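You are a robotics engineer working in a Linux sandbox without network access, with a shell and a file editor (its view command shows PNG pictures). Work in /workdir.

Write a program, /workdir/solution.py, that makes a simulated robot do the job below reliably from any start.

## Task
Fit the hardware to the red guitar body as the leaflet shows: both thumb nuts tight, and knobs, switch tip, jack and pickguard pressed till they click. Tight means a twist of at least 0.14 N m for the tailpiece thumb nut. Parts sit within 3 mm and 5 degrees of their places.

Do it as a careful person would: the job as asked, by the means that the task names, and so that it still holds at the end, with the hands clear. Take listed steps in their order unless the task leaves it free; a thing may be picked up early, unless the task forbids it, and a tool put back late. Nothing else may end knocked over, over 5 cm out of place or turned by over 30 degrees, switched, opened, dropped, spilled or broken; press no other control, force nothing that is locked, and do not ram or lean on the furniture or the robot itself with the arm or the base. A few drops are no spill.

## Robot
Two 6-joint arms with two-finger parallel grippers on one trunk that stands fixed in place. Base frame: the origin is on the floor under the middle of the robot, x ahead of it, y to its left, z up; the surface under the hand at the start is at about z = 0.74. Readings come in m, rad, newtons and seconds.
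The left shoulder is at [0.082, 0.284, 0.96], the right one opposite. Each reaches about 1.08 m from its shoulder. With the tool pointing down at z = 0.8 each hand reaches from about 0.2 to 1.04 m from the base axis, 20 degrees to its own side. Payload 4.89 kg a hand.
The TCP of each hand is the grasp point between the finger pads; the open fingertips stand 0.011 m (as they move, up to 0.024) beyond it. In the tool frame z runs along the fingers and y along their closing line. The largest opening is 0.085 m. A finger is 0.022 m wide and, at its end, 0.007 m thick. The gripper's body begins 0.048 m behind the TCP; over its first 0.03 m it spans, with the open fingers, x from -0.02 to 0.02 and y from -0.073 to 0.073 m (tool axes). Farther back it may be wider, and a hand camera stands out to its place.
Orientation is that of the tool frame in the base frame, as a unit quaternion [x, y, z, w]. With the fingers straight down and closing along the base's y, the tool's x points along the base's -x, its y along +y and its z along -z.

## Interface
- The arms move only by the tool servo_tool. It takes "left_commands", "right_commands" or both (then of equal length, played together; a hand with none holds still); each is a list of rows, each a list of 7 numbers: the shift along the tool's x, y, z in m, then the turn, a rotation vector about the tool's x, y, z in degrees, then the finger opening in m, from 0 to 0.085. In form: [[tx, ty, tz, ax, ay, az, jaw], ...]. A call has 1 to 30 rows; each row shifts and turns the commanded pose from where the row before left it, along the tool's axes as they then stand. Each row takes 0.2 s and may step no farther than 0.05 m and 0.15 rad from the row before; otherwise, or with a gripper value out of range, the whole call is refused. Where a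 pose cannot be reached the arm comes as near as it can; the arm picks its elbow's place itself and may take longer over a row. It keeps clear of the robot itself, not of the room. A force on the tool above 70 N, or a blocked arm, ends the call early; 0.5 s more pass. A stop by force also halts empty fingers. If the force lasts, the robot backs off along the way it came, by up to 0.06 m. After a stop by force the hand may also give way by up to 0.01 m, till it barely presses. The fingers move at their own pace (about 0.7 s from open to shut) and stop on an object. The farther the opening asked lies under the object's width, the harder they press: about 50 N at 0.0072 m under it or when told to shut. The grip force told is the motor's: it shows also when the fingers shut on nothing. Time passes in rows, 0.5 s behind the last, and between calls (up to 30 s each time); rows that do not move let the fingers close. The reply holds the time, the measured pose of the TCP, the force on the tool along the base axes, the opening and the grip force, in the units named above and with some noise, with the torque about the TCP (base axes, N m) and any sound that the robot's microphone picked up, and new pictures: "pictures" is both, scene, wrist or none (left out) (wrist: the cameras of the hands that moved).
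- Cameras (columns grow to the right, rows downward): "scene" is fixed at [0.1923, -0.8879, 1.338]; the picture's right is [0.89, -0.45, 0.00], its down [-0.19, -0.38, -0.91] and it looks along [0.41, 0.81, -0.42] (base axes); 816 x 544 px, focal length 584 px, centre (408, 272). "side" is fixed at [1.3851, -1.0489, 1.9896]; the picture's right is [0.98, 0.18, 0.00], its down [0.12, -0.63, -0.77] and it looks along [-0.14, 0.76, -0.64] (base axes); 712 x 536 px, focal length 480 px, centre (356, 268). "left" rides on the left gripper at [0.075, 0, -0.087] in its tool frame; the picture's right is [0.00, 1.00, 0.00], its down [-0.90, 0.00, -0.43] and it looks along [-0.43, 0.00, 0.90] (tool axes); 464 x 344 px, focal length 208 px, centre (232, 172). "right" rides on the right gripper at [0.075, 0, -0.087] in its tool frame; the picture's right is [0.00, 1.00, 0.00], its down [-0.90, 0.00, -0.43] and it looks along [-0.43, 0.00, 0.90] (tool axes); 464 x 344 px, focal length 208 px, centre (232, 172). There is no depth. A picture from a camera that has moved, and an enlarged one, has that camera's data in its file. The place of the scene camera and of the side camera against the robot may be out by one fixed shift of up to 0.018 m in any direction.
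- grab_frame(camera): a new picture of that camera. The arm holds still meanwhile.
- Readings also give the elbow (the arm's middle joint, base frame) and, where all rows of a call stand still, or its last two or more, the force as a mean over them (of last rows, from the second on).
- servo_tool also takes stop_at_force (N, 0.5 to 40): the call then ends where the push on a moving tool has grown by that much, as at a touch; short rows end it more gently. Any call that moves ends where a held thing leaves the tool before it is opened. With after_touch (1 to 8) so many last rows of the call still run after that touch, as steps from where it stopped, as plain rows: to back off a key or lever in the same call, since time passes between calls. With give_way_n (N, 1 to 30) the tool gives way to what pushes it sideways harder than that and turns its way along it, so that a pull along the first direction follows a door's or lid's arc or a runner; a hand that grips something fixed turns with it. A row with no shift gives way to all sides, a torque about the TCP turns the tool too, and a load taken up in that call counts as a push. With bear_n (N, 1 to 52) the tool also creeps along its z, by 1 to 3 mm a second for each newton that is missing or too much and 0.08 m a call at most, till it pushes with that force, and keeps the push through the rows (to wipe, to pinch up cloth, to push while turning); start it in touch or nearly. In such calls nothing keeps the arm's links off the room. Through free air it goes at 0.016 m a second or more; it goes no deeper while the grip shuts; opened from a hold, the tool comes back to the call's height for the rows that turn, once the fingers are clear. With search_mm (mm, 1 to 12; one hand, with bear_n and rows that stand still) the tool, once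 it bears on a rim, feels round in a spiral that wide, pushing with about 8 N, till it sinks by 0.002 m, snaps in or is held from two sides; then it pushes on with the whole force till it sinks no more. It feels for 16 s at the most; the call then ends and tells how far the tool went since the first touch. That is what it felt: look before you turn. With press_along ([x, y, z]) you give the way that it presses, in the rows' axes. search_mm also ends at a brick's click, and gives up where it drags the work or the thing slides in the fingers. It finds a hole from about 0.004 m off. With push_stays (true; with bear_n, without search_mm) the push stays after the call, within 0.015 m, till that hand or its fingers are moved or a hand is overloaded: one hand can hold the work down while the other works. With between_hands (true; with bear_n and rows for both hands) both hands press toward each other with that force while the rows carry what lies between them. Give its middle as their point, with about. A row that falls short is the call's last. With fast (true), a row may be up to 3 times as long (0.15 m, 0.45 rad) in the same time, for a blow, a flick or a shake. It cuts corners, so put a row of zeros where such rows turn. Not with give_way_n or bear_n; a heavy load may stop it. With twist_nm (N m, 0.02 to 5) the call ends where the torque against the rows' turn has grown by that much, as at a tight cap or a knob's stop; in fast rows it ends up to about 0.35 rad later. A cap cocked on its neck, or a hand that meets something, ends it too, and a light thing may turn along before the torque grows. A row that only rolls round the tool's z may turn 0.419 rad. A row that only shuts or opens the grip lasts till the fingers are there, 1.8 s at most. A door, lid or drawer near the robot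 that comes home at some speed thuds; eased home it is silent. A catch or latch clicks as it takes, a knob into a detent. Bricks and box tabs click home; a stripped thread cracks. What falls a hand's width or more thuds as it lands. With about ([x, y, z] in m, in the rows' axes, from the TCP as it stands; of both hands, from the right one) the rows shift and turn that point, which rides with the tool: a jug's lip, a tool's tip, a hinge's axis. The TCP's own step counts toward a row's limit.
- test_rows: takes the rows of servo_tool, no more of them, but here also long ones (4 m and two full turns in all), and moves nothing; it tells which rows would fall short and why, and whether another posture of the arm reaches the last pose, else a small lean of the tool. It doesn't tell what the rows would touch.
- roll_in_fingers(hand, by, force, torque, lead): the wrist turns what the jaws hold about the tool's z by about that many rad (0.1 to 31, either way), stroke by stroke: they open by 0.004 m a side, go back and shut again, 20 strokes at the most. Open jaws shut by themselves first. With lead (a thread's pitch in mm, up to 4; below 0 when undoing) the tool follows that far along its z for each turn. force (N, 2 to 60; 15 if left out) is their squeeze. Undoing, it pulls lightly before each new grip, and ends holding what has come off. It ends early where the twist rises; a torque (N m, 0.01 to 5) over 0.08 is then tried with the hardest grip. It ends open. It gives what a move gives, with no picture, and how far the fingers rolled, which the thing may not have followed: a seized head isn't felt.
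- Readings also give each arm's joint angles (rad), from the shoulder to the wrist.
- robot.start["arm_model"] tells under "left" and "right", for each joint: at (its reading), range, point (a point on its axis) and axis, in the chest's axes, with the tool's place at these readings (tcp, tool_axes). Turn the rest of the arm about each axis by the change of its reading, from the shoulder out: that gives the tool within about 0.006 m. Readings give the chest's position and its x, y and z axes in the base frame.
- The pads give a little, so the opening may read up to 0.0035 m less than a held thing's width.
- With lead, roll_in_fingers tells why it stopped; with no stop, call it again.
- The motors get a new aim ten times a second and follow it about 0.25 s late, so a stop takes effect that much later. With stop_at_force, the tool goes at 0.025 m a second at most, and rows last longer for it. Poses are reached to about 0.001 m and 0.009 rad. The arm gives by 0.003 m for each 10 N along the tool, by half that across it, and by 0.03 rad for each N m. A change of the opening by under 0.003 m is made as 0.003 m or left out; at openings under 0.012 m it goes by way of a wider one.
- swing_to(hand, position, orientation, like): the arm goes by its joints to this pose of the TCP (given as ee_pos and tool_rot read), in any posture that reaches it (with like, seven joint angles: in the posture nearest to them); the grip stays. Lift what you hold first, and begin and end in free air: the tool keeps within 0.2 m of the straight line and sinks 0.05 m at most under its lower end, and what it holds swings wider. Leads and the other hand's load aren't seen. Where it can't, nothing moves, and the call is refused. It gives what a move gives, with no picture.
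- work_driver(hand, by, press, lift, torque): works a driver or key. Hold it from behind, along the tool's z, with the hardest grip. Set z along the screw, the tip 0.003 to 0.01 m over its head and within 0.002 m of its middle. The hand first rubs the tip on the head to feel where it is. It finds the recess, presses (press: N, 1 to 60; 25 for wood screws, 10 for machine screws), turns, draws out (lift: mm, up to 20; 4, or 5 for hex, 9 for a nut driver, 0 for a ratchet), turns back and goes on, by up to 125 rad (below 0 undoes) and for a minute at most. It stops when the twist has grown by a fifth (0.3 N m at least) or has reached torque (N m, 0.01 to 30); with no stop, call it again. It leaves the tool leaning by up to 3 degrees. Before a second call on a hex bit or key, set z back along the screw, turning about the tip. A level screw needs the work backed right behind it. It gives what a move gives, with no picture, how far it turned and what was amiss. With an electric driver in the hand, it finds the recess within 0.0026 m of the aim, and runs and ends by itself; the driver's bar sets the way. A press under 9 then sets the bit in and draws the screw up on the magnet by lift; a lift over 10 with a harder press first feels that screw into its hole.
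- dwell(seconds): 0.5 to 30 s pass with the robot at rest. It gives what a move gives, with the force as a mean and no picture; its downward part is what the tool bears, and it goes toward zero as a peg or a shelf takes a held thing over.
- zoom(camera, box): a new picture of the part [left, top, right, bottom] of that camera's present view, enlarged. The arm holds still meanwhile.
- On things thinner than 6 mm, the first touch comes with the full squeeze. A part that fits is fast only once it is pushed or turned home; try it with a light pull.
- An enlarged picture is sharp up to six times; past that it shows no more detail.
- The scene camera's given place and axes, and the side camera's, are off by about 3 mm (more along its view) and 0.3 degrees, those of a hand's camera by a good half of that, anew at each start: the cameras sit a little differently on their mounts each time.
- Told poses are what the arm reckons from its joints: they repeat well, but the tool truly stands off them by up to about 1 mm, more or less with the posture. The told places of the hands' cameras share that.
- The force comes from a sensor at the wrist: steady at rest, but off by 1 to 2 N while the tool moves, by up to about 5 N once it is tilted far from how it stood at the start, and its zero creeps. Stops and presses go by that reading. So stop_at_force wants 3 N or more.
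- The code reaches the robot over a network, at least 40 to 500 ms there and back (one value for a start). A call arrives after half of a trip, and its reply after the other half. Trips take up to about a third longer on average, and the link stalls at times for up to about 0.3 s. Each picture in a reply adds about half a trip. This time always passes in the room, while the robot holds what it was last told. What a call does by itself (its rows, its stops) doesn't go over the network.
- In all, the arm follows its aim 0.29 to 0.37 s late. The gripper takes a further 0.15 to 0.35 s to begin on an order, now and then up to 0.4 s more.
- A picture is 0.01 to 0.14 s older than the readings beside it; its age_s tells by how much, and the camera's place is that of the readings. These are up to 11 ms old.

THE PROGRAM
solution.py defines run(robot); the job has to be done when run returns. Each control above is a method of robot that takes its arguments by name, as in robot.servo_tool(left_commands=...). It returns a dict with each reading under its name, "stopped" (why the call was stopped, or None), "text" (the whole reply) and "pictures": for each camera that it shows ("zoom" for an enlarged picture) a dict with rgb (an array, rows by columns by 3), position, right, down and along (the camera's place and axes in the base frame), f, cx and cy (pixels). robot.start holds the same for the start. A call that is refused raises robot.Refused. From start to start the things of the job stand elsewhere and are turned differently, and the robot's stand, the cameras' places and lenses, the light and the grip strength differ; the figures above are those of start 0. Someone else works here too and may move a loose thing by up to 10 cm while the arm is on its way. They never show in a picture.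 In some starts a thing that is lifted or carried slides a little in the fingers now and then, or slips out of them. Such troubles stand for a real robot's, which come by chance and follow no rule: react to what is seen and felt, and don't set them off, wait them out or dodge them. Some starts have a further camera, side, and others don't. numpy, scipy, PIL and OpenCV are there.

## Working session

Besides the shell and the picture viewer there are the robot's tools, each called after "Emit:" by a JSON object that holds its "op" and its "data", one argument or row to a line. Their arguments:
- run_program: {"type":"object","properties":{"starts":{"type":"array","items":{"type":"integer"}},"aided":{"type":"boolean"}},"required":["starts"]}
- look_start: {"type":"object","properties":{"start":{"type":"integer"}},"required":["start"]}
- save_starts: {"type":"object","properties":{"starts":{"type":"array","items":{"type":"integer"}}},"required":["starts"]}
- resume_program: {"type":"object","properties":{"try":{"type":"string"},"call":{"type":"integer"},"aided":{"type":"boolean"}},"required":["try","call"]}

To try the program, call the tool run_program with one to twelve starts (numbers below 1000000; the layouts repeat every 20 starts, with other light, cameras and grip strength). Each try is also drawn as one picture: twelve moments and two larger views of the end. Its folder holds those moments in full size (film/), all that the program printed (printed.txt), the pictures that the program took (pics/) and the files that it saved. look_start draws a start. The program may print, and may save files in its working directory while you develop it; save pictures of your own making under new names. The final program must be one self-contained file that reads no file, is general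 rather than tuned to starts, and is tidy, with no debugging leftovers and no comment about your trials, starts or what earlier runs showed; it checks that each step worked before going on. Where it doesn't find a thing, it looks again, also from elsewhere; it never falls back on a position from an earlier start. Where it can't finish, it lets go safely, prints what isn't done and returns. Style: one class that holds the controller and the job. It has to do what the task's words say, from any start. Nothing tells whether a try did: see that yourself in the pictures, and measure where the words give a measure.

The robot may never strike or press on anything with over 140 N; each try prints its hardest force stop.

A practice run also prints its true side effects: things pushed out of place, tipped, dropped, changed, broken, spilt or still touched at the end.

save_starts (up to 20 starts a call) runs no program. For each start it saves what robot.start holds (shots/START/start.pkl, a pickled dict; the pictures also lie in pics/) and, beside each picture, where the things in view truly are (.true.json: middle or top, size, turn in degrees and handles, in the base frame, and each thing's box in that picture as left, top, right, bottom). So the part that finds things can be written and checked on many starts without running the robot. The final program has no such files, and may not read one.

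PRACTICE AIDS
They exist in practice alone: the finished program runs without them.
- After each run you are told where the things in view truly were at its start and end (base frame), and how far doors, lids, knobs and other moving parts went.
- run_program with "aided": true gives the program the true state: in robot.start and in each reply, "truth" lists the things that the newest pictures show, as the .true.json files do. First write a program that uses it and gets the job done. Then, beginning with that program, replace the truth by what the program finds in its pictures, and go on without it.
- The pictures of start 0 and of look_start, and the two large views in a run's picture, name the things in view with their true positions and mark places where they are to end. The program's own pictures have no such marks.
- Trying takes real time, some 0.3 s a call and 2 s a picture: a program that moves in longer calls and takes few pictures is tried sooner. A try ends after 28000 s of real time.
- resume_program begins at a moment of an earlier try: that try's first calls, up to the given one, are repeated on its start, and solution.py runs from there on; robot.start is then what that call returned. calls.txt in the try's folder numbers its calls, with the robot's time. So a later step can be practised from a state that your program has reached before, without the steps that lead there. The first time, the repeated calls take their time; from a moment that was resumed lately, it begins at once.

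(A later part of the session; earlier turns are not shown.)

```bash
cd /workdir; cat src/g_plan.py
```

```text
    # ------------------------------------------------------------ the room on the table

    @staticmethod
    def cells(points):
        """The terrain map's rows and columns, one a millimetre, under these points."""
        index = np.rint((np.asarray(points)[..., :2] - MAP_CORNER) / MM).astype(int).clip(0, MAP_SIZE - 1)
        return index[..., 0], index[..., 1]

    def map_ground(self):
        """Maps the heights of table, board and body, also with their edges drawn in and pushed out a little."""
        level = self.bench[2, 3]
        ground = np.full(MAP_SIZE, level + TABLE_LEVEL, np.float32)
        slabs = [(self.bench, BOARD_OUTLINE, BOARD_LEVEL)]
        slabs += [(self.bench, outline, BOARD_LEVEL + height * MM) for outline, height in FIXTURES]
        for pose, outline, top in slabs + [(self.body, BODY_OUTLINE, 0.0)]:
            rows, columns = self.cells(place(pose, at_height(outline, 0) * MM))
            cv2.fillPoly(ground, [np.c_[columns, rows].astype(np.int32)], float(level + top))
        limits = [grow(ground, np.ones((5, 5), np.uint8)) for grow in (cv2.erode, cv2.dilate)]
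        self.terrain = SimpleNamespace(ground=ground, ground_limits=limits)

    def map_terrain(self, without=None):
        """Maps the height of all that is known on the table, but for one part."""
        fittings = self.body_on_map()
        clouds = [*self.clutter.values(), place(fittings, self.body_skin)]
        clouds += [place(part.pose, part.kind.skin) for part in self.loose if part is not without]
        clouds += [place(fittings @ step.fitted, step.kind.skin) for step in self.steps if step.fitted is not None]
        points, terrain = np.vstack(clouds), self.terrain
        things = np.zeros(MAP_SIZE, np.float32)
        np.maximum.at(things, self.cells(points), points[:, 2].astype(np.float32))
        heights = np.maximum(things, terrain.ground)
        terrain.things, terrain.near, terrain.wide, terrain.far = (
            cv2.dilate(layer, np.ones((size, size), np.uint8))
            for layer, size in ((things, 3), (heights, 3), (heights, 7), (heights, 19)))

    def body_on_map(self):
        return shifted(self.body, (self.bench[2, 3] - self.body[2, 3]) * UP)

    def height_over(self, heights, poses, points):
        """For each pose, how far the lowest of the points placed by it lies above a map."""
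        lows = []
        for first in range(0, len(poses), 500):
            some = poses[first:first + 500]
            world = points @ some[:, :3, :3].transpose(0, 2, 1) + some[:, None, :3, 3]
            lows.append((world[..., 2] - heights[self.cells(world)]).min(axis=1))
        return np.concatenate(lows)

    def room(self, tools, opening, wide=False):
        """The clearance under the hand at each tool pose."""
        fingers, rest = hand_points(opening)
        return np.minimum(self.height_over(self.terrain.wide if wide else self.terrain.near, tools, fingers),
                          self.height_over(self.terrain.far, tools, rest) - 3 * MM)

    def room_on_way(self, hand, tools):
        """The clearance of the hand and its load in passing, with an allowance for parts not seen yet."""
        held = self.held[hand]
        points = np.vstack(hand_points(held.width if held else max(self.jaw[hand], self.opening(hand))))
        if held:
            points = np.vstack([points, place(held.pose, held.kind.skin[::4])])
        return self.height_over(np.maximum(self.terrain.far, self.bench[2, 3] - 0.01), tools, points)

    def way_is_free(self, tool, opening, direction):
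        tools = np.array([shifted(tool, direction * far) for far in (0.005, 0.012, 0.022, 0.04)])
        return self.room(tools, opening).min() > 0

    def can_reach(self, hand, *tools):
        for tool in tools:
            key = (hand, *np.rint(tool[:3, 3] / 0.008), *np.rint(tool[:3, ::2].ravel() / 0.06))
            if key not in self.reachable:
                self.reachable[key] = self.solve(hand, tool) is not None
            if not self.reachable[key]:
                return False
        return True

    # ------------------------------------------------------------ choosing grips

    @staticmethod
    def lean_cost(tools):
        lean = np.degrees(np.arccos(np.clip(-tools[..., 2, 2], -1, 1)))
        return np.where(lean < 62, lean / 25 + (lean / 45) ** 4, np.inf)

    def yaw_cost(self, hand, tools):
        """Favours the camera on the robot's side of the hand."""
        outward = unit((tools[..., :3, 3] - self.shoulder(hand))[..., :2])
        return 0.4 * (1 + (tools[..., :2, 0] * outward).sum(axis=-1))

    def pick_options(self, part):
        """The grips for which there is room round the part: their indices, tool poses, openings and costs."""
        grips = part.kind.grips
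        gap = self.height_over(self.terrain.ground, part.pose[None], part.kind.skin)[0]
        tools = shifted(part.pose, -gap * UP if abs(gap) < 3 * MM else 0) @ grips.pose
        costs = grips.cost + self.lean_cost(tools)
        spreads = np.zeros(len(costs))
        for width in np.unique(grips.width.round(3)):
            index = np.flatnonzero((grips.width.round(3) == width) & np.isfinite(costs))
            if len(index):
                pads = np.vstack([lattice(*box, 1.0) for box in hand_boxes(width)[:4]])
                index = index[self.height_over(self.terrain.ground, tools[index], pads) > 0.4 * MM]
            for extra, wide, cost in ((14, True, 0), (8, True, 0.7), (8, False, 2), (4, False, 4)):
                if len(index):
                    free = self.room(tools[index], width + extra * MM, wide) > 0.4 * MM
                    spreads[index[free]] = width + extra * MM
                    costs[index[free]] += cost
                    index = index[~free]
        for tool in self.failed_grips:
            alike = (np.einsum("nij,ij->n", tools[:, :3, :3], tool[:3, :3]) > 2.9)
            costs[alike & (np.linalg.norm(tools[:, :3, 3] - tool[:3, 3], axis=1) < 0.012)] += 3
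        index = np.flatnonzero(spreads)
        return index, tools[index], spreads[index], costs[index]

    def seat_of(self, step):
        """Where the step's part belongs, in the body's axes; knobs and tip go by the plate as it was fitted."""
        plate = next(other for other in self.steps if other.kind.name == "control plate")
        if step.kind.name in ("knob", "switch tip") and plate.fitted is not None:
            return plate.fitted @ inverse(plate.seat) @ step.seat
        return step.seat

    def seating(self, hand, step, grip, width):
        """The best way round to seat a part held by this grip: (cost, turn, way left at release), or None."""
        kind = step.kind
        spins = [turn("z", around) for around in range(0, 360, 15)] if kind.round else [np.eye(3)]
        turns = np.array([frame(rotation=one @ other) for one in spins for other in kind.turns])
        tools = self.body_on_map() @ self.seat_of(step) @ turns @ grip
        costs = self.lean_cost(tools) + self.yaw_cost(hand, tools)
        if kind.name == "thumb nut":
            centred = np.linalg.norm(inverse(grip)[:2, 3]) < 1.5 * MM
            costs[(tools[:, 2, 2] > -np.cos(np.radians(4))) | (not centred)] = np.inf
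        index = np.flatnonzero(np.isfinite(costs))
        if not len(index):
            return None
        short = np.maximum(0.5 * MM - self.room(tools[index], width + 6 * MM), 0)
        costs = costs[index] + short / (2 * MM) + (self.room(tools[index], width + 6 * MM, True) + short < 0)
        for k in np.argsort(costs):
            tool = tools[index[k]]
            if short[k] < 0.35 * kind.entry * MM and self.can_reach(hand, tool, shifted(tool, 0.04 * UP)):
                return SimpleNamespace(cost=costs[k], turn=turns[index[k]], short=short[k])
        return None

    def attitudes(self, kind, grips, widths, lying):
        """For each grip the best way to set the part down: its pose over a floor at z = 0, and the cost.

        The part ends upright or, if lying is set, on its side. It may be let go
        leaning a little, or just above the floor, where the fingers need the room.
        """
        ups = [UP, -UP][:1 + (kind.name == "thumb nut")]
        if lying:
            sides = unit(np.cross(grips[:, :3, 1], UP)) if kind.round else np.array([0.0, 1, 0])
            ups = [sides, -sides]
        corners = np.vstack([lattice(*box, 1.0) for box in hand_boxes(np.median(widths) + 4 * MM)])
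        corners[32:] += 0.006 * np.sign(corners[32:]) * [1, 1, 0]
        best = np.full(len(grips), np.inf), np.tile(np.eye(4), (len(grips), 1, 1))
        for up, lean in itertools.product(ups, range(0, kind.steady + 1, 10)):
            up = np.broadcast_to(up, (len(grips), 3))
            toward = unit(-grips[:, :3, 2] + up * (up * grips[:, :3, 2]).sum(axis=1, keepdims=True) + 1e-6)
            z = unit(up * np.cos(np.radians(lean)) + toward * np.sin(np.radians(lean)))
            x = unit(np.cross(grips[:, :3, 1], z))
            poses = np.tile(np.eye(4), (len(grips), 1, 1))
            poses[:, :3, :3] = np.stack([x, np.cross(z, x), z], axis=1)
            poses[:, 2, 3] = -(z @ kind.corners.T).min(axis=1)
            tools = poses @ grips
            drop = np.maximum(0.8 * MM - (tools[:, 2, :3] @ corners.T).min(axis=1) - tools[:, 2, 3], 0)
            poses[:, 2, 3] += drop
            costs = self.lean_cost(tools) + 2 * lean / kind.steady + np.where(drop < 0.012, drop / (1.2 * MM), np.inf)
            better = costs < best[0]
            best[0][better], best[1][better] = costs[better], poses[better]
        return best

    def landing_spots(self, hand, part, step):
        """Free places on the board, best first, from which a hand can take the part on to its seat."""
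        if part.kind.name == "pickguard":
            return place(self.bench, [np.r_[RESTS, BOARD_LEVEL / MM] * MM])
        spots = place(self.bench, at_height(lattice((-370, -165), (390, 125), 15), BOARD_LEVEL / MM) * MM)
        even = np.abs(self.terrain.near - spots[0, 2]) < 1 * MM
        space = cv2.distanceTransform(even.astype(np.uint8), cv2.DIST_L2, 5)[self.cells(spots)] * MM
        within = {one: np.linalg.norm((np.vstack([spots, (self.body @ step.seat)[:3, 3]]) - self.shoulder(one))[:, :2],
                                      axis=1) < UPRIGHT_REACH for one in HANDS}
        onward = np.any([within[one][:-1] & within[one][-1] for one in HANDS], axis=0)
        costs = np.linalg.norm(spots - part.pose[:3, 3], axis=1) + 12 * np.maximum(0.05 - space, 0)
        costs += 2.0 * ~onward + 1.0 * ~within[hand][:-1]
        chosen = []
        for k in np.argsort(costs):
            if space[k] > 0.022 and all(np.linalg.norm(spots[k] - other) > 0.04 for other in chosen):
                chosen.append(spots[k])
        return chosen[:6]

    def landing(self, hand, kind, spots, attitude, grip, width, drop=1.5 * MM):
        """The part's pose for letting it go at the first spot and turn that suit, or None."""
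        skin = kind.skin[::3]
        for spot in spots:
            poses = np.array([frame(spot, self.bench[:3, :3] @ turn("z", around)) @ attitude
                              for around in range(0, 360, 180 if kind.name == "pickguard" else 15)])
            rise = np.maximum(-self.height_over(self.terrain.near, poses, skin),
                              0.5 * MM - self.room(poses @ grip, width + 6 * MM, True)).clip(0)
            if kind.name == "pickguard":
                free = rise < 0.02
            else:
                under = self.terrain.ground[self.cells(skin @ poses[:, :3, :3].transpose(0, 2, 1) + spot)]
                free = (rise < drop) & (under.min(axis=1) > spot[2] - 1 * MM)
            poses[:, 2, 3] += rise
            tools = poses @ grip
            for k in np.argsort(self.yaw_cost(hand, tools) + rise / (2 * MM)):
                back = -tools[k, :3, 2]
                if (free[k] and self.can_reach(hand, tools[k], shifted(tools[k], 0.04 * UP))
                        and self.way_is_free(tools[k], width + 6 * MM, back)):
                    return poses[k]
        return None

    def plan(self, part, step, favoured=None):
        """Chooses hand and grip: straight to the seat if that goes well, else to a place on the board."""
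        self.map_terrain(without=part)
        kind = part.kind
        index, tools, spreads, costs = self.pick_options(part)
        grips, widths = kind.grips.pose[index], kind.grips.width[index]
        if not len(index):
            raise RuntimeError(f"no room for the fingers round the {kind.name}")
        onward = {"seat": np.min([self.lean_cost(frame(rotation=one) @ grips) for one in kind.turns], axis=0)}
        attitudes = {}
        overturned = part.pose[2, 2] < -0.5 and kind.name != "thumb nut"
        for aim in ("upright", "lying")[:1 + overturned]:
            cost, attitudes[aim] = self.attitudes(kind, grips, widths, aim == "lying")
            onward[aim] = cost + (DETOUR if aim == "upright" else 3 * DETOUR) + 2 * step.detours
        best = SimpleNamespace(cost=np.inf)
        for aim, hand in itertools.product(onward, HANDS):
            distance = np.linalg.norm(tools[:, :3, 3] - self.shoulder(hand), axis=1)
            bounds = costs + onward[aim] + self.yaw_cost(hand, tools) + 3 * distance - 2 * (hand == favoured)
            spots, tried = None if aim == "seat" else self.landing_spots(hand, part, step), 0
            for k in np.argsort(bounds)[:3000]:
                if bounds[k] >= best.cost or tried > (600 if aim == "seat" else 40):
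                    break
                back = -tools[k, :3, 2]
                if not (self.can_reach(hand, tools[k], shifted(tools[k], 0.04 * back), shifted(tools[k], 0.05 * UP))
                        and self.way_is_free(tools[k], spreads[k], back)):
                    continue
                tried += 1
                if aim == "seat":
                    seating = self.seating(hand, step, grips[k], widths[k])
                    cost = bounds[k] - onward[aim][k] + seating.cost if seating else np.inf
                else:
                    pose = self.landing(hand, kind, spots, attitudes[aim][k], grips[k], widths[k])
                    cost = np.inf if pose is None else bounds[k]
                if cost < best.cost:
                    best = SimpleNamespace(cost=cost, aim=aim, hand=hand, grip=grips[k], width=widths[k],
                                           spread=spreads[k])
        if not np.isfinite(best.cost):
            raise RuntimeError(f"no way found to take the {kind.name}")
        return best
```

```bash
cd /workdir; cat src/h_steps.py
```

```text
    # ------------------------------------------------------------ looking about

    def station(self, hand, eye, axes):
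        """The tool's pose that puts its camera at the eye."""
        return frame(eye - axes @ self.mount[hand][:3, 3], axes)

    def whole_picture(self, hand):
        return self.zoom(hand, np.r_[0, 0, self.camera(hand, np.eye(4)).size])

    def take_bearings(self):
        """Calibrates both cameras and finds the body, the board and the leaflet's stand."""
        for attempt in range(4):
            views = []
            for hand in HANDS:
                eye = np.array([0.56 + 0.03 * attempt, (0.17 + 0.05 * attempt) * SIDE[hand], TABLE_HEIGHT + 0.43])
                tool = self.station(hand, eye, pointing_down(-12 * SIDE[hand], 14))
                self.go(hand, self.line(self.tool(hand), tool, 0.04), rest=3)
                self.calibrated[hand] = self.calibrated[hand] or self.calibrate(hand)
                views.append(self.whole_picture(hand))
            if all(self.calibrated.values()) and self.find_body(views) and self.find_bench(views):
                return
        raise RuntimeError("the body and the leaflet were not found")

    def side_of(self, point):
        return HANDS[int(point[1] < self.bench[1, 3])]

    def scan(self, hand):
        """Pictures of that hand's half of the table from four stations, a little different ones each time."""
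        self.use(hand)
        self.jaw[hand] = OPEN
        shift = 0.03 * np.sin(np.array([2.4, -1.1]) * self.scans[hand])
        self.scans[hand] += 1
        width, height = self.camera(hand, np.eye(4)).size
        stations = []
        for out, ahead, tilt in ((0.19, -0.17, 0), (0.19, -0.07, 9), (0.33, -0.07, 9), (0.33, -0.17, 0)):
            eye = self.bench[:3, 3] + (ahead + shift[1], out * SIDE[hand] + shift[0], 0.32)
            self.travel(hand, self.station(hand, eye, pointing_down(0, tilt)), 0.03)
            stations.append([self.zoom(hand, np.array([u, v, u + 0.345, v + 0.345]) * [width, height, width, height])
                             for u, v in itertools.product((0, 0.3275, 0.655), (0, 0.26))])
        return stations

    def survey(self, *hands):
        """Searches these hands' halves of the table anew."""
        self.search({hand: self.scan(hand) for hand in hands})

    def search(self, stations):
        spots = self.bench[:3, 3] + lattice((-0.26, -0.54, BOARD_LEVEL + 0.008), (0.3, 0.54, BOARD_LEVEL + 0.008), 0.04)
        halves = {hand: spots[(spots[:, 1] - self.bench[1, 3]) * SIDE[hand] > -0.03] for hand in stations}
        self.sightings = [one for one in self.sightings if self.side_of(one.pose[:3, 3]) not in stations]
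        self.find_parts(sum(stations.values(), []), np.unique(np.vstack(list(halves.values())), axis=0))
        for hand in stations:
            self.clutter[hand] = self.find_cords(stations[hand], halves[hand])
        self.map_terrain()

    def viewpoints(self, hand, target, height, offsets):
        """Tool poses, all turned alike, that put the camera at these offsets (outward, sideways) over the target."""
        outward = unit((target - self.shoulder(hand)) * [1, 1, 0])
        heading = np.degrees(np.arctan2(outward[1], outward[0]))
        for back, tilt, rise in ((0, 0, 0), (0.04, 10, 0), (0.08, 20, 0), (0, 0, 0.05), (0.12, 28, 0.02),
                                 (0.16, 34, 0.04), (0.16, 20, 0.1), (0.24, 35, 0.1)):
            eyes = [target + turn("z", heading) @ (out - back, side, height + rise) for out, side in offsets]
            tools = np.array([self.station(hand, eye, pointing_down(heading, tilt)) for eye in eyes])
            if self.room(tools, OPEN, True).min() > 0.02 and self.can_reach(hand, *tools):
                return tools
        raise RuntimeError(f"the {hand} hand has no view of that place")

    def look_round(self, hand, target, radius, height=0.18):
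        """Enlarged pictures of a place from three sides."""
        self.use(hand)
        self.jaw[hand] = OPEN
        self.map_terrain()
        views = []
        for tool in self.viewpoints(hand, target, height, ((0.0, 0.075), (-0.085, 0), (0.0, -0.075))):
            self.travel(hand, tool)
            views.append(self.zoom_on(hand, target + radius * SIGHTS))
        return views

    def nearest_hand(self, point):
        return min(HANDS, key=lambda hand: np.linalg.norm(point - self.shoulder(hand)))

    def forget(self, part):
        self.loose = [other for other in self.loose if other is not part]

    def inspect(self, part):
        """Measures a loose part from close by and returns the hand that looked."""
        point = part.pose[:3, 3]
        hand = self.nearest_hand(point)
        views = self.look_round(hand, point, part.kind.radius + 0.008)
        seen = self.seen = self.identify(part.kind, [[view] for view in views], point)
        if not (seen.credible and seen.rating > 0.08):
            self.forget(part)
            self.lost_at = point
            if part.unconfirmed:
                self.mistaken.append((part.kind, point))
            raise RuntimeError(f"the {part.kind.name} is not where it was expected")
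        part.pose, part.unconfirmed = self.fit(part.kind.model, seen.pose, views, (1, 0.6, 0.4)), False
        return hand

    def choose_part(self, step):
        """A loose part for this step, the one that lies best; searches the table if none is known."""
        first = self.nearest_hand(self.lost_at)
        for hand in (first, HANDS[1 - HANDS.index(first)]) * 2 + (None,):
            parts = [part for part in self.loose if part.kind is step.kind]
            if parts:
                self.map_terrain()
                return min(parts, key=self.awkwardness)
            if hand:
                self.survey(hand)
        raise LookupError(f"no {step.kind.name} was found")

    def awkwardness(self, part):
        """Prefers the part that stands upright, near the robot and clear of others."""
        point = part.pose[:3, 3]
        upright = max((part.pose[:3, :3] @ same)[2, 2] for same in part.kind.turns)
        gaps = [np.linalg.norm(other.pose[:3, 3] - point) - other.kind.radius for other in self.loose if other is not part]
        failures = sum(np.linalg.norm(tool[:3, 3] - point) < 0.05 for tool in self.failed_grips)
        return point[0] - upright + 10 * max(0.04 - min(gaps, default=1), 0) + 0.3 * failures

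    def assembly(self, without=None):
        """The edge model of the body with all that is fitted to it."""
        pieces = body_drawing()
        for step in self.steps:
            if step.fitted is not None and step is not without:
                pieces += [placed(piece, step.fitted[:3, :3], step.fitted[:3, 3] / MM) for piece in step.kind.drawing]
        return edge_model(pieces, 2.0)

    def refit_body(self, views, without=None):
        """Measures the body anew in these pictures; tells whether it is there."""
        model = self.assembly(without)
        level = frame(self.body[:3, 3], aligning(self.body[:3, 2], UP) @ self.body[:3, :3])
        pose = self.fit(model, self.body, views, (3, 2, 1.2, 0.8, 0.5), (level, np.eye(3), (3, 3, 1, 0.04, 0.04, 1)))
        self.body_share = self.agreement(model, pose, views)[0]
        if self.body_share > 0.35:
            self.body = pose
        return self.body_share > 0.35

    def locate_body(self, hand, near):
        """Measures the body round a place on it, from where the hand now holds a part."""
        held, views = self.held[hand], []
        for side in (-1, 1):
            middle = near + self.tool(hand)[:3, :3] @ (0.02, 0.045 * side, 0)
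            views.append(self.zoom_on(hand, middle + lattice((-0.05, -0.05, 0), (0.05, 0.05, 0), 1.0)))
            views[-1].blockers += [moved(views[-1].tool @ held.pose, shape) for shape in held.kind.model.solids.values()]
        self.body_views = views
        if not self.refit_body(views):
            self.body_doubted = True
            raise RuntimeError("the body is not where it was expected")

    def look_for_body(self, hand):
        """Finds the body again from above."""
        self.use(hand)
        views = []
        for tool in self.viewpoints(hand, self.body[:3, 3], 0.32, ((-0.1, 0.08), (-0.1, -0.08))):
            self.travel(hand, tool, 0.03)
            views.append(self.whole_picture(hand))
        self.body_doubted = not self.find_body(views)

    # ------------------------------------------------------------ taking and setting down

    def pick(self, part, plan):
        """Grasps the part, after a last look from just behind the grip, and lifts it."""
        hand, kind = plan.hand, part.kind
        self.use(hand)
        self.map_terrain()
        self.jaw[hand] = min(plan.spread + 0.012, OPEN)
        goal = part.pose @ plan.grip
        self.travel(hand, shifted(goal, -0.04 * goal[:3, 2]), 6 * MM)
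        self.servo(hand, [], rest=2)
        view = self.last_view = self.zoom_on(hand, place(part.pose, kind.corners), 10 * MM)
        sight = aligning(UP, unit(part.pose[:3, 3] - view.pose[:3, 3]))
        pose = self.fit(kind.model, part.pose, [view], prior=(part.pose, sight, (3, 3, 0.4, 1.5, 1.5, 4)))
        self.last_share = self.agreement(kind.model, pose, [view])[0]
        if self.last_share < 0.36:
            self.failed_grips.append(goal)
            raise RuntimeError(f"the {kind.name} is no longer where it was")
        part.pose, goal = pose, pose @ plan.grip
        self.jaw[hand] = plan.spread
        self.settle(hand, shifted(goal, -0.022 * goal[:3, 2]))
        if self.feel(hand, goal, 5, 1.5 * MM):
            if self.missed(hand, goal) > 3 * MM:
                self.failed_grips.append(goal)
                self.withdraw(hand)
                raise RuntimeError(f"the fingers met something on the way to the {kind.name}")
            self.servo(hand, [shifted(self.tool(hand), 0.6 * MM * UP)], rest=2)
        else:
            self.settle(hand, goal)
        self.set_jaw(hand, 0.0)
        if not -4.5 * MM < self.opening(hand) - plan.width < 5 * MM:
            self.failed_grips.append(goal)
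            self.set_jaw(hand, plan.spread)
            self.withdraw(hand)
            raise RuntimeError(f"the fingers missed the {kind.name}")
        grip = inverse(self.tool(hand)) @ part.pose
        grip[1, 3] = inverse(plan.grip)[1, 3]
        self.held[hand] = SimpleNamespace(kind=kind, pose=grip, width=plan.width, aim=plan.aim, share=0.0, tries=0)
        self.forget(part)
        self.map_terrain()
        self.glide(hand, shifted(self.tool(hand), 0.035 * UP), 6 * MM)
        self.measure_held(hand)

    def withdraw(self, hand, distance=0.035):
        """Draws the empty fingers back along the tool."""
        goal = shifted(self.tool(hand), -distance * self.tool(hand)[:3, 2])
        for _ in range(2):
            if not self.servo(hand, self.line(self.tool(hand), goal, 7 * MM))["stopped"]:
                break

    def let_go(self, hand):
        """Opens the fingers just enough and draws them back."""
        self.set_jaw(hand, max(self.held[hand].width, self.opening(hand)) + 6 * MM)
        self.held[hand] = None
        self.withdraw(hand)

    def is_empty(self, hand):
        return self.opening(hand) < 3 * MM

    def measure_held(self, hand):
        """Finds how the part sits in the fingers; tells whether it has slid since it was last seen."""
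        held, tool = self.held[hand], self.tool(hand)
        if self.is_empty(hand):
            raise RuntimeError(f"the {held.kind.name} slipped out of the fingers")
        model = held.kind.model
        view = self.zoom_on(hand, place(tool @ held.pose, held.kind.corners), 9 * MM)
        back = inverse(view.tool)
        view.pose, view.blockers = back @ view.pose, [moved(back, shape) for shape in view.blockers]

        def fitted(seed, spreads):
            pose = self.fit(model, seed, [view], (1.6, 1, 0.6, 0.4, 0.3), (seed, np.eye(3), spreads))
            return self.agreement(model, pose, [view])[0], pose

        share, pose = fitted(held.pose, (0.8, 0.4, 0.5, 1, 1.5, 1))
        if share < max(held.share - 0.07, 0.65):
            pads = frame((0, 0, fingertip_reach(held.width) - 4 * MM))
            seeds = [pads @ frame((x * MM, 0, z * MM), turn("y", lean)) @ inverse(pads) @ held.pose
                     for x, z, lean in itertools.product((0, 3, -3, 6, -6), (0, 4), (0, 8, -8, 18, -18))]
            slid = max((fitted(seed, (2, 0.5, 1.5, 2, 6, 2)) for seed in seeds), key=lambda one: one[0])
            if slid[0] > share + 0.06:
                share, pose = slid
        change = np.linalg.norm(place(pose, held.kind.corners) - place(held.pose, held.kind.corners), axis=1).max()
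        held.pose, held.share, held.view = pose, share, view
        return change > 1.2 * MM

    def set_down(self, hand, step):
        """Sets the held part on the board, as nearly upright as the grip allows."""
        held = self.held[hand]
        self.map_terrain()
        step.detours += 1
        for _ in range(3):
            pose = self.landing_for(hand, step)
            above = shifted(pose, 0.012 * UP) @ inverse(held.pose)
            self.travel(hand, above, 6 * MM)
            self.settle(hand, above)
            if not self.measure_held(hand):
                break
        goal = pose @ inverse(held.pose)
        gap = self.height_over(self.terrain.ground, pose[None], held.kind.skin)[0]
        if self.feel(hand, shifted(goal, -2 * MM * UP) if gap < 0.8 * MM else goal, 4):
            self.servo(hand, [shifted(self.tool(hand), 0.3 * MM * UP)], rest=1)
        part = SimpleNamespace(kind=held.kind, pose=self.tool(hand) @ held.pose, unconfirmed=False)
        self.let_go(hand)
        self.loose.append(part)
        return part

    def landing_for(self, hand, step):
        """The pose in which to let the held part go."""
        held = self.held[hand]
        grip = inverse(held.pose)
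        now = self.tool(hand) @ held.pose
        spots = self.landing_spots(hand, SimpleNamespace(kind=held.kind, pose=now), step)
        for lying in (True, False) if held.aim == "lying" else (False, True):
            cost, attitude = self.attitudes(held.kind, grip[None], [held.width], lying)
            pose = self.landing(hand, held.kind, spots, attitude[0], grip, held.width) if np.isfinite(cost[0]) else None
            if pose is not None:
                return pose
        attitude = frame(rotation=self.bench[:3, :3].T @ now[:3, :3])
        attitude[2, 3] = -place(attitude, held.kind.corners)[:, 2].min()
        pose = self.landing(hand, held.kind, spots, attitude, grip, held.width, 0.02)
        if pose is None:
            raise RuntimeError(f"no place found to set the {held.kind.name} down")
        return pose

    # ------------------------------------------------------------ seating the parts

    def heard_snap(self, reply):
        return any(line.startswith("heard") and ("snap" in line or "click" in line) for line in reply["text"].split("\n"))

    def line_up(self, hand, step):
        """Holds the part just over its seat; returns its seated pose, or None if this grip can't seat it."""
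        held, kind = self.held[hand], step.kind
        self.map_terrain()
        for _ in range(4):
            seating = self.seating(hand, step, inverse(held.pose), held.width)
            if seating is None:
                return None
            seat = self.seat_of(step) @ seating.turn
            above = shifted(self.body @ seat, (kind.entry + 10) * MM * UP) @ inverse(held.pose)
            self.travel(hand, above, 6 * MM)
            self.settle(hand, above)
            self.locate_body(hand, (self.body @ seat)[:3, 3])
            if not self.measure_held(hand):
                self.settle(hand, shifted(self.body @ seat, (kind.entry + 3) * MM * UP) @ inverse(held.pose))
                return self.body @ seat
        raise RuntimeError(f"the {kind.name} keeps sliding in the fingers")

    def insert(self, hand, step):
        """Lowers the held part onto its seat, feels it in and lets go; returns the seat, or None if it can't."""
        held, kind = self.held[hand], step.kind
        held.tries += 1
        seat = self.line_up(hand, step)
        if seat is None:
            return None
        goal = seat @ inverse(held.pose)
        self.note_insert(hand, 'over', goal)
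        self.feel(hand, shifted(goal, -4 * MM * UP), 6)
        self.note_insert(hand, 'felt', goal)
        if self.is_empty(hand):
            raise RuntimeError(f"the {kind.name} slipped out of the fingers")
        down = (self.tool(hand)[:3, :3].T @ -UP).tolist()
        height = self.tool(hand)[2, 3] - goal[2, 3]
        step.clicked = False
        if kind.name == "thumb nut":
            self.screw_down(hand, step, goal)
        elif kind.clicks or height > 3 * MM:
            reply = self.servo(hand, [], rest=5, bear_n=45 if kind.clicks else 10, search_mm=3, press_along=down)
            step.clicked = self.heard_snap(reply)
            self.note_insert(hand, 'searched', goal)
        self.let_go(hand)
        return seat

    def screw_down(self, hand, step, goal):
        for _ in range(5):
            reply = self.call("roll_in_fingers", hand=hand, by=12, force=15, torque=0.2, lead=1.0)
            self.note_insert(hand, 'rolled', goal)
            if 'twist' in reply['text']:
                break
        self.jaw[hand] = self.opening(hand)

    def press(self, hand, point):
        """Pushes down on a point with the shut fingers; tells whether a click was heard."""
        self.use(hand)
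        self.map_terrain()
        self.jaw[hand] = 0.0
        outward = point - self.shoulder(hand)
        heading = np.degrees(np.arctan2(outward[1], outward[0]))
        axes = [pointing_down(heading + yaw, tilt) for tilt in (0, 10, 20) for yaw in (0, 30, -30, 60, -60, 90, -90)]
        tools = np.array([frame(point - fingertip_reach(0) * one[:, 2], one) for one in axes])
        for tool, room in zip(tools, self.room(tools, 0.0)):
            if room > min(-0.5 * MM, self.room(tools, 0.0).max() - 0.5 * MM) and self.can_reach(hand, tool):
                self.travel(hand, shifted(tool, 0.02 * UP), 6 * MM)
                self.settle(hand, shifted(tool, 6 * MM * UP))
                self.feel(hand, shifted(tool, -4 * MM * UP), 5)
                self.note_insert(hand, 'touch', tool)
                reply = self.servo(hand, [], rest=10, bear_n=52, press_along=(tool[:3, :3].T @ -UP).tolist())
                self.note_insert(hand, 'pressed', tool)
                self.withdraw(hand)
                return self.heard_snap(reply)
        raise RuntimeError("no room to press there")

    def examine(self, hand, step, seat):
        """Looks at a seat and returns the pose of the part on it, in the body's axes, or None."""
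        kind = step.kind
        views = self.look_round(hand, seat[:3, 3], max(kind.radius, 0.05))
        self.refit_body(views, without=step)
        others = list(self.assembly(without=step).solids.values()) + [self.slab]
        for view in views:
            view.blockers += [moved(self.body, shape) for shape in others]
        seeds = [shifted(seat, rise * MM * UP) for rise in np.arange(-2, kind.entry + 3, 3)]
        poses = [self.fit(kind.model, seed, views, (2.5, 1.5, 1, 0.6, 0.4), (seed, np.eye(3), (3, 3, 3, 3, 3, 3)))
                 for seed in seeds]
        share, pose = max(((self.agreement(kind.model, pose, views)[0], pose) for pose in poses), key=lambda one: one[0])
        self.exam = share, pose, views
        return inverse(self.body) @ pose if share > 0.42 and self.has_colour(kind, pose, views) else None
```

```bash
cd /workdir; cat src/i_job.py dev/devbase.py dev/x2.py dev/rep.py dev/t_survey.py dev/ed.py mk.sh dev/lg.sh
```

```text
    # ------------------------------------------------------------ the job

    def offsets(self, step, pose):
        """How far a pose lies from the step's seat: sideways, upward and in degrees."""
        seat = self.seat_of(step)
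        shift = pose[:3, 3] - seat[:3, 3]
        turned = [seat[:3, :3] @ same for same in step.kind.turns]
        if step.kind.round:
            lean = min(angle(pose[:3, 2], one[:, 2]) for one in turned)
        else:
            lean = min(np.degrees(np.linalg.norm(rotvec(one.T @ pose[:3, :3]))) for one in turned)
        return np.linalg.norm(shift[:2]), shift[2], lean

    def finish(self, hand, step, seat):
        """Checks a part that was let go on its seat, presses it home if need be, and tells whether it sits."""
        kind = step.kind
        for presses in range(3):
            pose = self.examine(hand, step, seat)
            if pose is None:
                self.lost_at = seat[:3, 3]
                return False
            aside, above, lean = self.offsets(step, pose)
            if aside < 2 * MM and above < 1.8 * MM and lean < 4.5 and (step.clicked or not kind.clicks or presses):
                step.fitted = pose
                return True
            if aside > 2.5 * MM or lean > 12 or not kind.clicks:
                break
            for point in kind.press_points:
                step.clicked |= self.press(hand, place(self.body @ pose, point))
        self.loose.append(SimpleNamespace(kind=kind, pose=self.body @ pose, unconfirmed=False))
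        return False

    def advance(self, step):
        """Takes the step's part one move on: into the fingers, onto the board or onto its seat."""
        hand = next((hand for hand in HANDS if self.held[hand]), None)
        if self.body_doubted:
            self.look_for_body(hand or HANDS[0])
        if hand is None:
            part = self.choose_part(step)
            plan = self.plan(part, step, self.inspect(part))
            self.pick(part, plan)
            hand = plan.hand
        held = self.held[hand]
        seat = self.insert(hand, step) if held.aim == "seat" and held.tries < 2 else None
        if seat is None:
            self.set_down(hand, step)
        elif not self.finish(hand, step, seat):
            raise RuntimeError(f"the {step.kind.name} does not sit right")

    def recover(self):
        """After trouble: notes a part that has left the fingers, and gets the hands into free air."""
        for hand in HANDS:
            if self.held[hand]:
                self.set_jaw(hand, 0.0)
                if self.is_empty(hand):
                    self.held[hand], self.lost_at = None, self.tool(hand)[:3, 3]
            tool = self.tool(hand)
            if self.room_on_way(hand, tool[None])[0] < 0.015:
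                self.servo(hand, self.line(tool, shifted(tool, 0.03 * UP), 6 * MM), rest=1)

    def carry_out(self, step):
        for _ in range(14):
            try:
                self.advance(step)
            except RuntimeError as trouble:
                self.report(trouble)
                self.recover()
            if step.fitted is not None:
                return
        raise LookupError(f"the {step.kind.name} could not be fitted")

    def report(self, trouble):
        print(f"Trying again: {trouble}.")

    def work(self):
        self.take_bearings()
        for hand in HANDS:
            self.survey(hand, 0.2)
        for step in self.steps:
            self.carry_out(step)
        for hand in HANDS:
            self.park(hand)


# ======================= development only
import time as _time, pickle as _pickle, traceback as _tb
np.set_printoptions(precision=1, suppress=True, linewidth=200)
NAMES={'black pickup':'black','cream pickup':'cream','bridge':'saddle','tailpiece':'stop tail','thumb nut':'nut','jack':'jack','control plate':'plate','knob':'knob','switch tip':'tip','pickguard':'guard','patch plug':'plug'}
def P(T): return '%s %s'%((T[:3,3]*1e3).round(1),np.degrees(rotvec(T[:3,:3])).round(1))
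def overlay(job,name,view,model,pose,scale=1.5):
    im=cv2.resize(view.rgb,None,fx=scale,fy=scale,interpolation=cv2.INTER_CUBIC)
    for u in project(view,place(pose,model.points[job.edges_in(view,model,pose)])): cv2.circle(im,(int((u[0]*scale-.5)*16),int((u[1]*scale-.5)*16)),10,(0,255,0),-1,cv2.LINE_AA,4)
    cv2.imwrite('o%04d_%s.jpg'%(job.calls,name.replace(' ','_')),im[...,::-1])
class Dev(GuitarJob):
    calls=0
    def __init__(s,robot):
        s.T={}; s.logf=open('log.txt','w'); super().__init__(robot)
    def log(s,*a): print('[%d %.0fs]'%(s.calls,s.state['clock']),*a,file=s.logf,flush=True)
    def F(s,h): return 'F %s w %.1f'%(np.array(s.state[h+'_force']),s.opening(h)*1e3)
    def truth(s,kind,point):
        T=[t for t in s.state.get('truth',[]) if NAMES[kind.name] in t['name'] and 'size' in t]
        if not T: return ''
        t=min(T,key=lambda t:np.linalg.norm(t['centre']-point)); return '| truth d %s tilt %s'%((point-t['centre'])*1e3,t['tilt'])
    def call(s,control,**a):
        r=super().call(control,**a); s.calls+=1
        extra=[l for l in r['text'].split('\n') if l and not l.startswith(('left','right','clock','chest','pictures','stopped: None'))]
        txt=' | '.join(extra).replace('; the commanded pose is now the measured one','')
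        if control!='zoom' and (extra or r['stopped']) and not (len(extra)==1 and 'changed by as much as was asked' in txt): s.log('  >',control,txt[:600])
        return r
    def report(s,t): s.log('TROUBLE',t); print('%d:'%s.calls,str(t)[:110])
    def note_insert(s,h,what,goal): s.log('   ',what,(s.tool(h)[:3,3]-goal[:3,3])*1e3,s.F(h))
    def calibrate(s,h):
        r=super().calibrate(h); s.log('calibrate',h,r,P(s.correction[h])); return r
    def take_bearings(s):
        super().take_bearings(); s.log('body',P(s.body),'%.2f'%s.body_share,'bench',P(inverse(s.body)@s.bench),'stand',P(s.stand),'%.2f'%s.stand_share)
    def survey(s,h,*a):
        t=_time.process_time(); super().survey(h,*a)
        s.log('SURVEY',h,'%.0fs'%(_time.process_time()-t),'; '.join('%s %s t%.0f %.2f/%.2f'%(p.kind.name,(p.pose[:3,3]*1e3).round(),angle(p.pose[:3,2],UP),p.seen.share,p.seen.rating) for p in s.loose if p.kind.grips and hasattr(p,'seen') and any(p.seen is f for f in s.found)),'| plugs',sum(not p.kind.grips for p in s.loose),'| missing',[k.name for k in s.kinds.values() if k.grips and s.missing(k)])
        s.map_terrain(); cv2.imwrite('o%04d_map.png'%s.calls,(np.clip((s.terrain.near[300:950,250:1550]-0.738)/0.06,0,1)*255).astype(np.uint8))
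    def inspect(s,part):
        s.seen=None
        try: return super().inspect(part)
        finally:
            if s.seen:
                p=s.seen.pose; s.log('inspect',part.kind.name,(p[:3,3]*1e3),'tilt %.1f share %.2f rating %.2f gap %.1f'%(angle(p[:3,2],UP),s.seen.share,s.seen.rating,s.seen.gap*1e3),s.truth(part.kind,p[:3,3])); overlay(s,'insp_'+part.kind.name,s.seen.views[len(s.seen.views)//2],part.kind.model,p)
    def plan(s,part,step,h=None):
        t=_time.process_time(); p=super().plan(part,step,h); T=part.pose@p.grip
        s.log('plan',p.aim,p.hand,'cost %.1f lean %.0f grip lean %.0f width %.1f spread %.1f'%(p.cost,angle(T[:3,2],-UP),angle(p.grip[:3,2],-UP),p.width*1e3,p.spread*1e3),'in hand',P(inverse(p.grip)),'t %.0f'%(_time.process_time()-t)); return p
    def pick(s,part,plan):
        s.last_view=None
        try: super().pick(part,plan)
        except RuntimeError:
            if s.last_view: s.log('last look %.2f'%s.last_share,s.F(plan.hand)); overlay(s,'last_'+part.kind.name,s.last_view,part.kind.model,part.pose)
            raise
    def measure_held(s,h):
        old=s.held[h].pose; r=super().measure_held(h); held=s.held[h]; d=(held.pose[:3,3]-old[:3,3])*1e3
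        s.log('  held %.2f'%held.share,'SLID' if r else '',d,np.degrees(rotvec(held.pose[:3,:3]@old[:3,:3].T)),'w %.1f'%(s.opening(h)*1e3),'last %.2f'%s.last_share); overlay(s,'held_'+held.kind.name,held.view,held.kind.model,held.pose); return r
    def locate_body(s,h,near):
        b=s.body
        try: super().locate_body(h,near)
        finally: s.log('  body %.2f'%s.body_share,P(inverse(b)@s.body))
    def set_down(s,h,step):
        p=super().set_down(h,step); s.log('set down',p.pose[:3,3]*1e3,'tilt %.0f'%angle(p.pose[:3,2],UP),'lean %.0f'%angle(s.tool(h)[:3,2],-UP)); return p
    def examine(s,h,step,seat):
        r=super().examine(h,step,seat); sh,pose,views=s.exam; a,u,l=s.offsets(step,inverse(s.body)@pose)
        s.log('EXAM',step.kind.name,'ok' if r is not None else 'NONE','share %.2f aside %.1f above %.1f lean %.1f'%(sh,a*1e3,u*1e3,l),'clicked' if step.clicked else '',s.truth(step.kind,pose[:3,3])); overlay(s,'exam_'+step.kind.name,views[1],step.kind.model,pose); return r
def run(robot):
    j=Dev(robot)
    try: j.work()
    except Exception as e:
        j.log(_tb.format_exc()); print('END',repr(e)[:200])
    print('fitted',sum(s.fitted is not None for s in j.steps),'cpu %.0f'%_time.process_time())
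"""offline replay of recorded runs"""
import sys,glob,os,pickle,json,re,time
sys.path.insert(0,'/workdir/dev')
exec(''.join(open(f).read() for f in sorted(glob.glob('/workdir/src/[a-y]_*.py'))))
from vis import load, sheet
np.set_printoptions(precision=1,suppress=True,linewidth=200)
def P(T): return '%s %s'%((T[:3,3]*1e3).round(1),np.degrees(rotvec(T[:3,:3])).round(1))
_K=[]
_cat=catalogue
def catalogue():
    if not _K: _K.append(_cat())
    return _K[0]
class Rob: Refused=KeyError
class Rep(GuitarJob):
    def __init__(s,run):
        s.dir=glob.glob('/workdir/runs/'+run+'*')[0]; s.start=int(s.dir.split('start')[1]); r=Rob()
        r.start=pickle.load(open(s.dir+'/start.pkl' if os.path.exists(s.dir+'/start.pkl') else f'/workdir/shots/{s.start}/start.pkl','rb'))
        super().__init__(r)
        s.zooms=[int(l.split()[0]) for l in open(s.dir+'/calls.txt') if l.split()[-1]=='zoom']
        fs=sorted(glob.glob(s.dir+'/pics/*_zoom.png'),key=lambda f:int(os.path.basename(f).split('_')[0]))
        s.files=dict(zip(s.zooms,fs)); s.queue=[]
    def truth(s):
        out=[]
        for f in [g for k in range(s.start%20,1000,20) for g in glob.glob(f'/workdir/shots/{k}/pics/*.true.json')]:
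            d=json.load(open(f)); d=d if isinstance(d,list) else d['things']
            for t in d:
                if not any(t['name']==u['name'] and t.get('centre')==u.get('centre') for u in out): out.append(t)
        return out
    def call(s,control,**a):
        assert control=='zoom'
        return {'pictures':{'zoom':load(s.files[s.queue.pop(0)])}}
    def view(s,hand,n,opening=OPEN):
        s.queue=[n]; s.state[hand+'_opening']=opening
        v=s.zoom(hand,(0,0,1,1)); p=v.tool; s.state[hand+'_ee_pos']=p[:3,3]; s.state[hand+'_tool_rot']=Rotation.from_matrix(p[:3,:3]).as_quat(); return v
    def before(s,n,k): return [z for z in s.zooms if z<=n][-k:]
    def restore(s,n):
        d=pickle.load(open(s.dir+'/snap%04d.pkl'%n,'rb')); thaw(s,d)
def overlay(job,view,model,pose,scale=1.5,col=(0,255,0),im=None):
    if im is None: im=cv2.resize(view.rgb,None,fx=scale,fy=scale,interpolation=cv2.INTER_CUBIC)
    for u in project(view,place(pose,model.points[job.edges_in(view,model,pose)])): cv2.circle(im,(int((u[0]*scale-.5)*16),int((u[1]*scale-.5)*16)),10,col,-1,cv2.LINE_AA,4)
    return im

NAMES={'black pickup':'black','cream pickup':'cream','bridge':'saddle','tailpiece':'stop tail','thumb nut':'nut','jack':'jack','control plate':'plate','knob':'knob','switch tip':'tip','pickguard':'guard','patch plug':'plug'}
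def bearings(j):
    z=j.zooms; views=[]
    for k,h in enumerate(HANDS):
        j.view(h,z[3*k]); j.queue=list(z[3*k:3*k+2]); assert j.calibrate(h); views.append(j.view(h,z[3*k+2]))
    assert j.find_body(views)
    j.find_bench(views); return views
def survey_views(j,hand,end):
    ns=j.before(end,24); return [[j.view(hand,n) for n in ns[6*k:6*k+6]] for k in range(4)]
def ortho(j,views,x0,x1,y0,y1,z,res=0.0006):
    xs=np.arange(x1,x0,-res); ys=np.arange(y1,y0,-res)
    X=np.stack([*np.meshgrid(xs,ys,indexing='ij'),np.full((len(xs),len(ys)),z)],-1); im=np.zeros((len(xs),len(ys),3),np.uint8)
    for v in views:
        px=project(v,X); m=((px>0)&(px<v.rgb.shape[1::-1])).all(2); im[m]=sample(v.rgb,px)[m]
    return im,(lambda p:(int(round((y1-p[1])/res)),int(round((x1-p[0])/res))))
exec(open('/workdir/dev/rep.py').read())
import resource
def ends(j):
    z=j.zooms; return z[6+23], z[6+47] if len(z)>53 else None
for run in sys.argv[1:]:
    j=Rep(run); bearings(j); a,b=ends(j); t=time.process_time(); j.search({h:survey_views(j,h,e) for h,e in zip(HANDS,(a,b)) if e})
    T=j.truth(); out=[]; used=set()
    for k in j.kinds.values():
        if not k.grips: continue
        for u in T:
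            if NAMES[k.name] in u['name'] and 'size' in u and (b or u['centre'][1]>0):
                m=[p for p in j.loose if p.kind is k and np.linalg.norm(p.pose[:3,3]-u['centre'])<0.006]
                if m: used.add(id(m[0])); out.append('%.2f'%m[0].rating+('' if abs(min(angle((m[0].pose[:3,:3]@s)[:,2],UP) for s in k.turns)-min(u['tilt'],180-u['tilt'] if k.name=='thumb nut' else 999))<16 else '(TILT %s %d/%d)'%(k.name,angle(m[0].pose[:3,2],UP),u['tilt'])))
                else: out.append('MISS %s %s t%d %s'%(k.name,np.array(u['centre'])*1e3,u['tilt'],['%s %.2f/%.2f'%(p.kind.name,p.share,p.rating) for p in j.sightings if np.linalg.norm(p.pose[:3,3]-u['centre'])<0.02]))
    print(run,'%.0fs %dMB'%(time.process_time()-t,resource.getrusage(0).ru_maxrss//1000),' '.join(out),'| FALSE',['%s %s %.2f/%.2f'%(p.kind.name,(p.pose[:3,3]*1e3).round(),p.share,p.rating) for p in j.loose if p.kind.grips and id(p) not in used],'plugs',sum(not p.kind.grips for p in j.loose),[len(v) for v in j.clutter.values()],flush=True)
def sub(f,old,new):
    f='/workdir/src/'+f if not f.startswith(('/','dev/')) else f
    s=open(f).read(); assert s.count(old)==1,(f,s.count(old),old[:60]); open(f,'w').write(s.replace(old,new))
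def cut(f,a,b,new):
    f='/workdir/src/'+f if not f.startswith(('/','dev/')) else f
    s=open(f).read(); assert s.count(a)==1,(f,s.count(a),a); i=s.index(a); k=s.index(b,i) if b else len(s); open(f,'w').write(s[:i]+new+s[k:])
#!/bin/bash
# usage: mk.sh [dev tail]
cd /workdir
if [ -n "$1" ]; then cat src/[a-y]_*.py dev/devbase.py dev/$1.py > solution.py; else cat src/*.py > solution.py; fi
python3 -m py_compile solution.py && wc -l solution.py
#!/bin/bash
# lg.sh run from to
grep -v "head pan" runs/$1/log.txt | awk -v a=$2 -v b=$3 '{n=substr($1,2)+0; if ($1 !~ /^\[/ || (n>=a && n<=b)) print}' | sed -e 's/stopped in row [0-9]* (\(left\|right\) hand): //' -e 's/servo_tool //' -e 's/tool went since the first touch//' | cut -c1-${4:-230}
```

```bash
cd /workdir; ls runs | tail -30; ls runs/011_start110* | head -40; ls start0 start0/pics; free -m; df -h /workdir | tail -1
```

```text
007_start21
007_start22
007_start23
007_start24
007_start25
007_start26
007_start28
007_start34
007_start35
007_start36
007_start37
007_start38
008_start40
008_start47
008_start50
008_start51
009_start7
010_start107
011_start100
011_start101
011_start102
011_start103
011_start104
011_start105
011_start106
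011_start108
011_start109
011_start110
011_start111
011_start112
calls.txt
film
film.png
log.txt
o0037_map.png
o0066_map.png
o0073_insp_black_pickup.jpg
o0088_held_black_pickup.jpg
o0096_held_black_pickup.jpg
o0109_exam_black_pickup.jpg
o0115_insp_cream_pickup.jpg
o0130_held_cream_pickup.jpg
o0138_held_cream_pickup.jpg
o0146_held_cream_pickup.jpg
o0159_exam_cream_pickup.jpg
o0165_insp_bridge.jpg
o0180_held_bridge.jpg
o0188_held_bridge.jpg
o0201_exam_bridge.jpg
o0207_insp_tailpiece.jpg
o0222_held_tailpiece.jpg
o0230_held_tailpiece.jpg
o0243_exam_tailpiece.jpg
o0249_insp_thumb_nut.jpg
o0264_held_thumb_nut.jpg
o0272_held_thumb_nut.jpg
o0289_exam_thumb_nut.jpg
o0295_insp_thumb_nut.jpg
o0310_held_thumb_nut.jpg
o0340_map.png
o0346_insp_thumb_nut.jpg
o0361_held_thumb_nut.jpg
o0369_held_thumb_nut.jpg
o0386_exam_thumb_nut.jpg
o0393_insp_jack.jpg
o0408_held_jack.jpg
o0416_held_jack.jpg
o0452_map.png
o0458_insp_jack.jpg
o0473_held_jack.jpg
start0:
pics

start0/pics:
000_left.json
000_left.png
000_right.json
000_right.png
000_scene.json
000_scene.png
000_side.json
000_side.png
               total        used        free      shared  buff/cache   available
Mem:            3984         325        3443          13         441        3659
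Swap:              0           0           0
/dev/vda        252G  2.8G   79G   4% /
```

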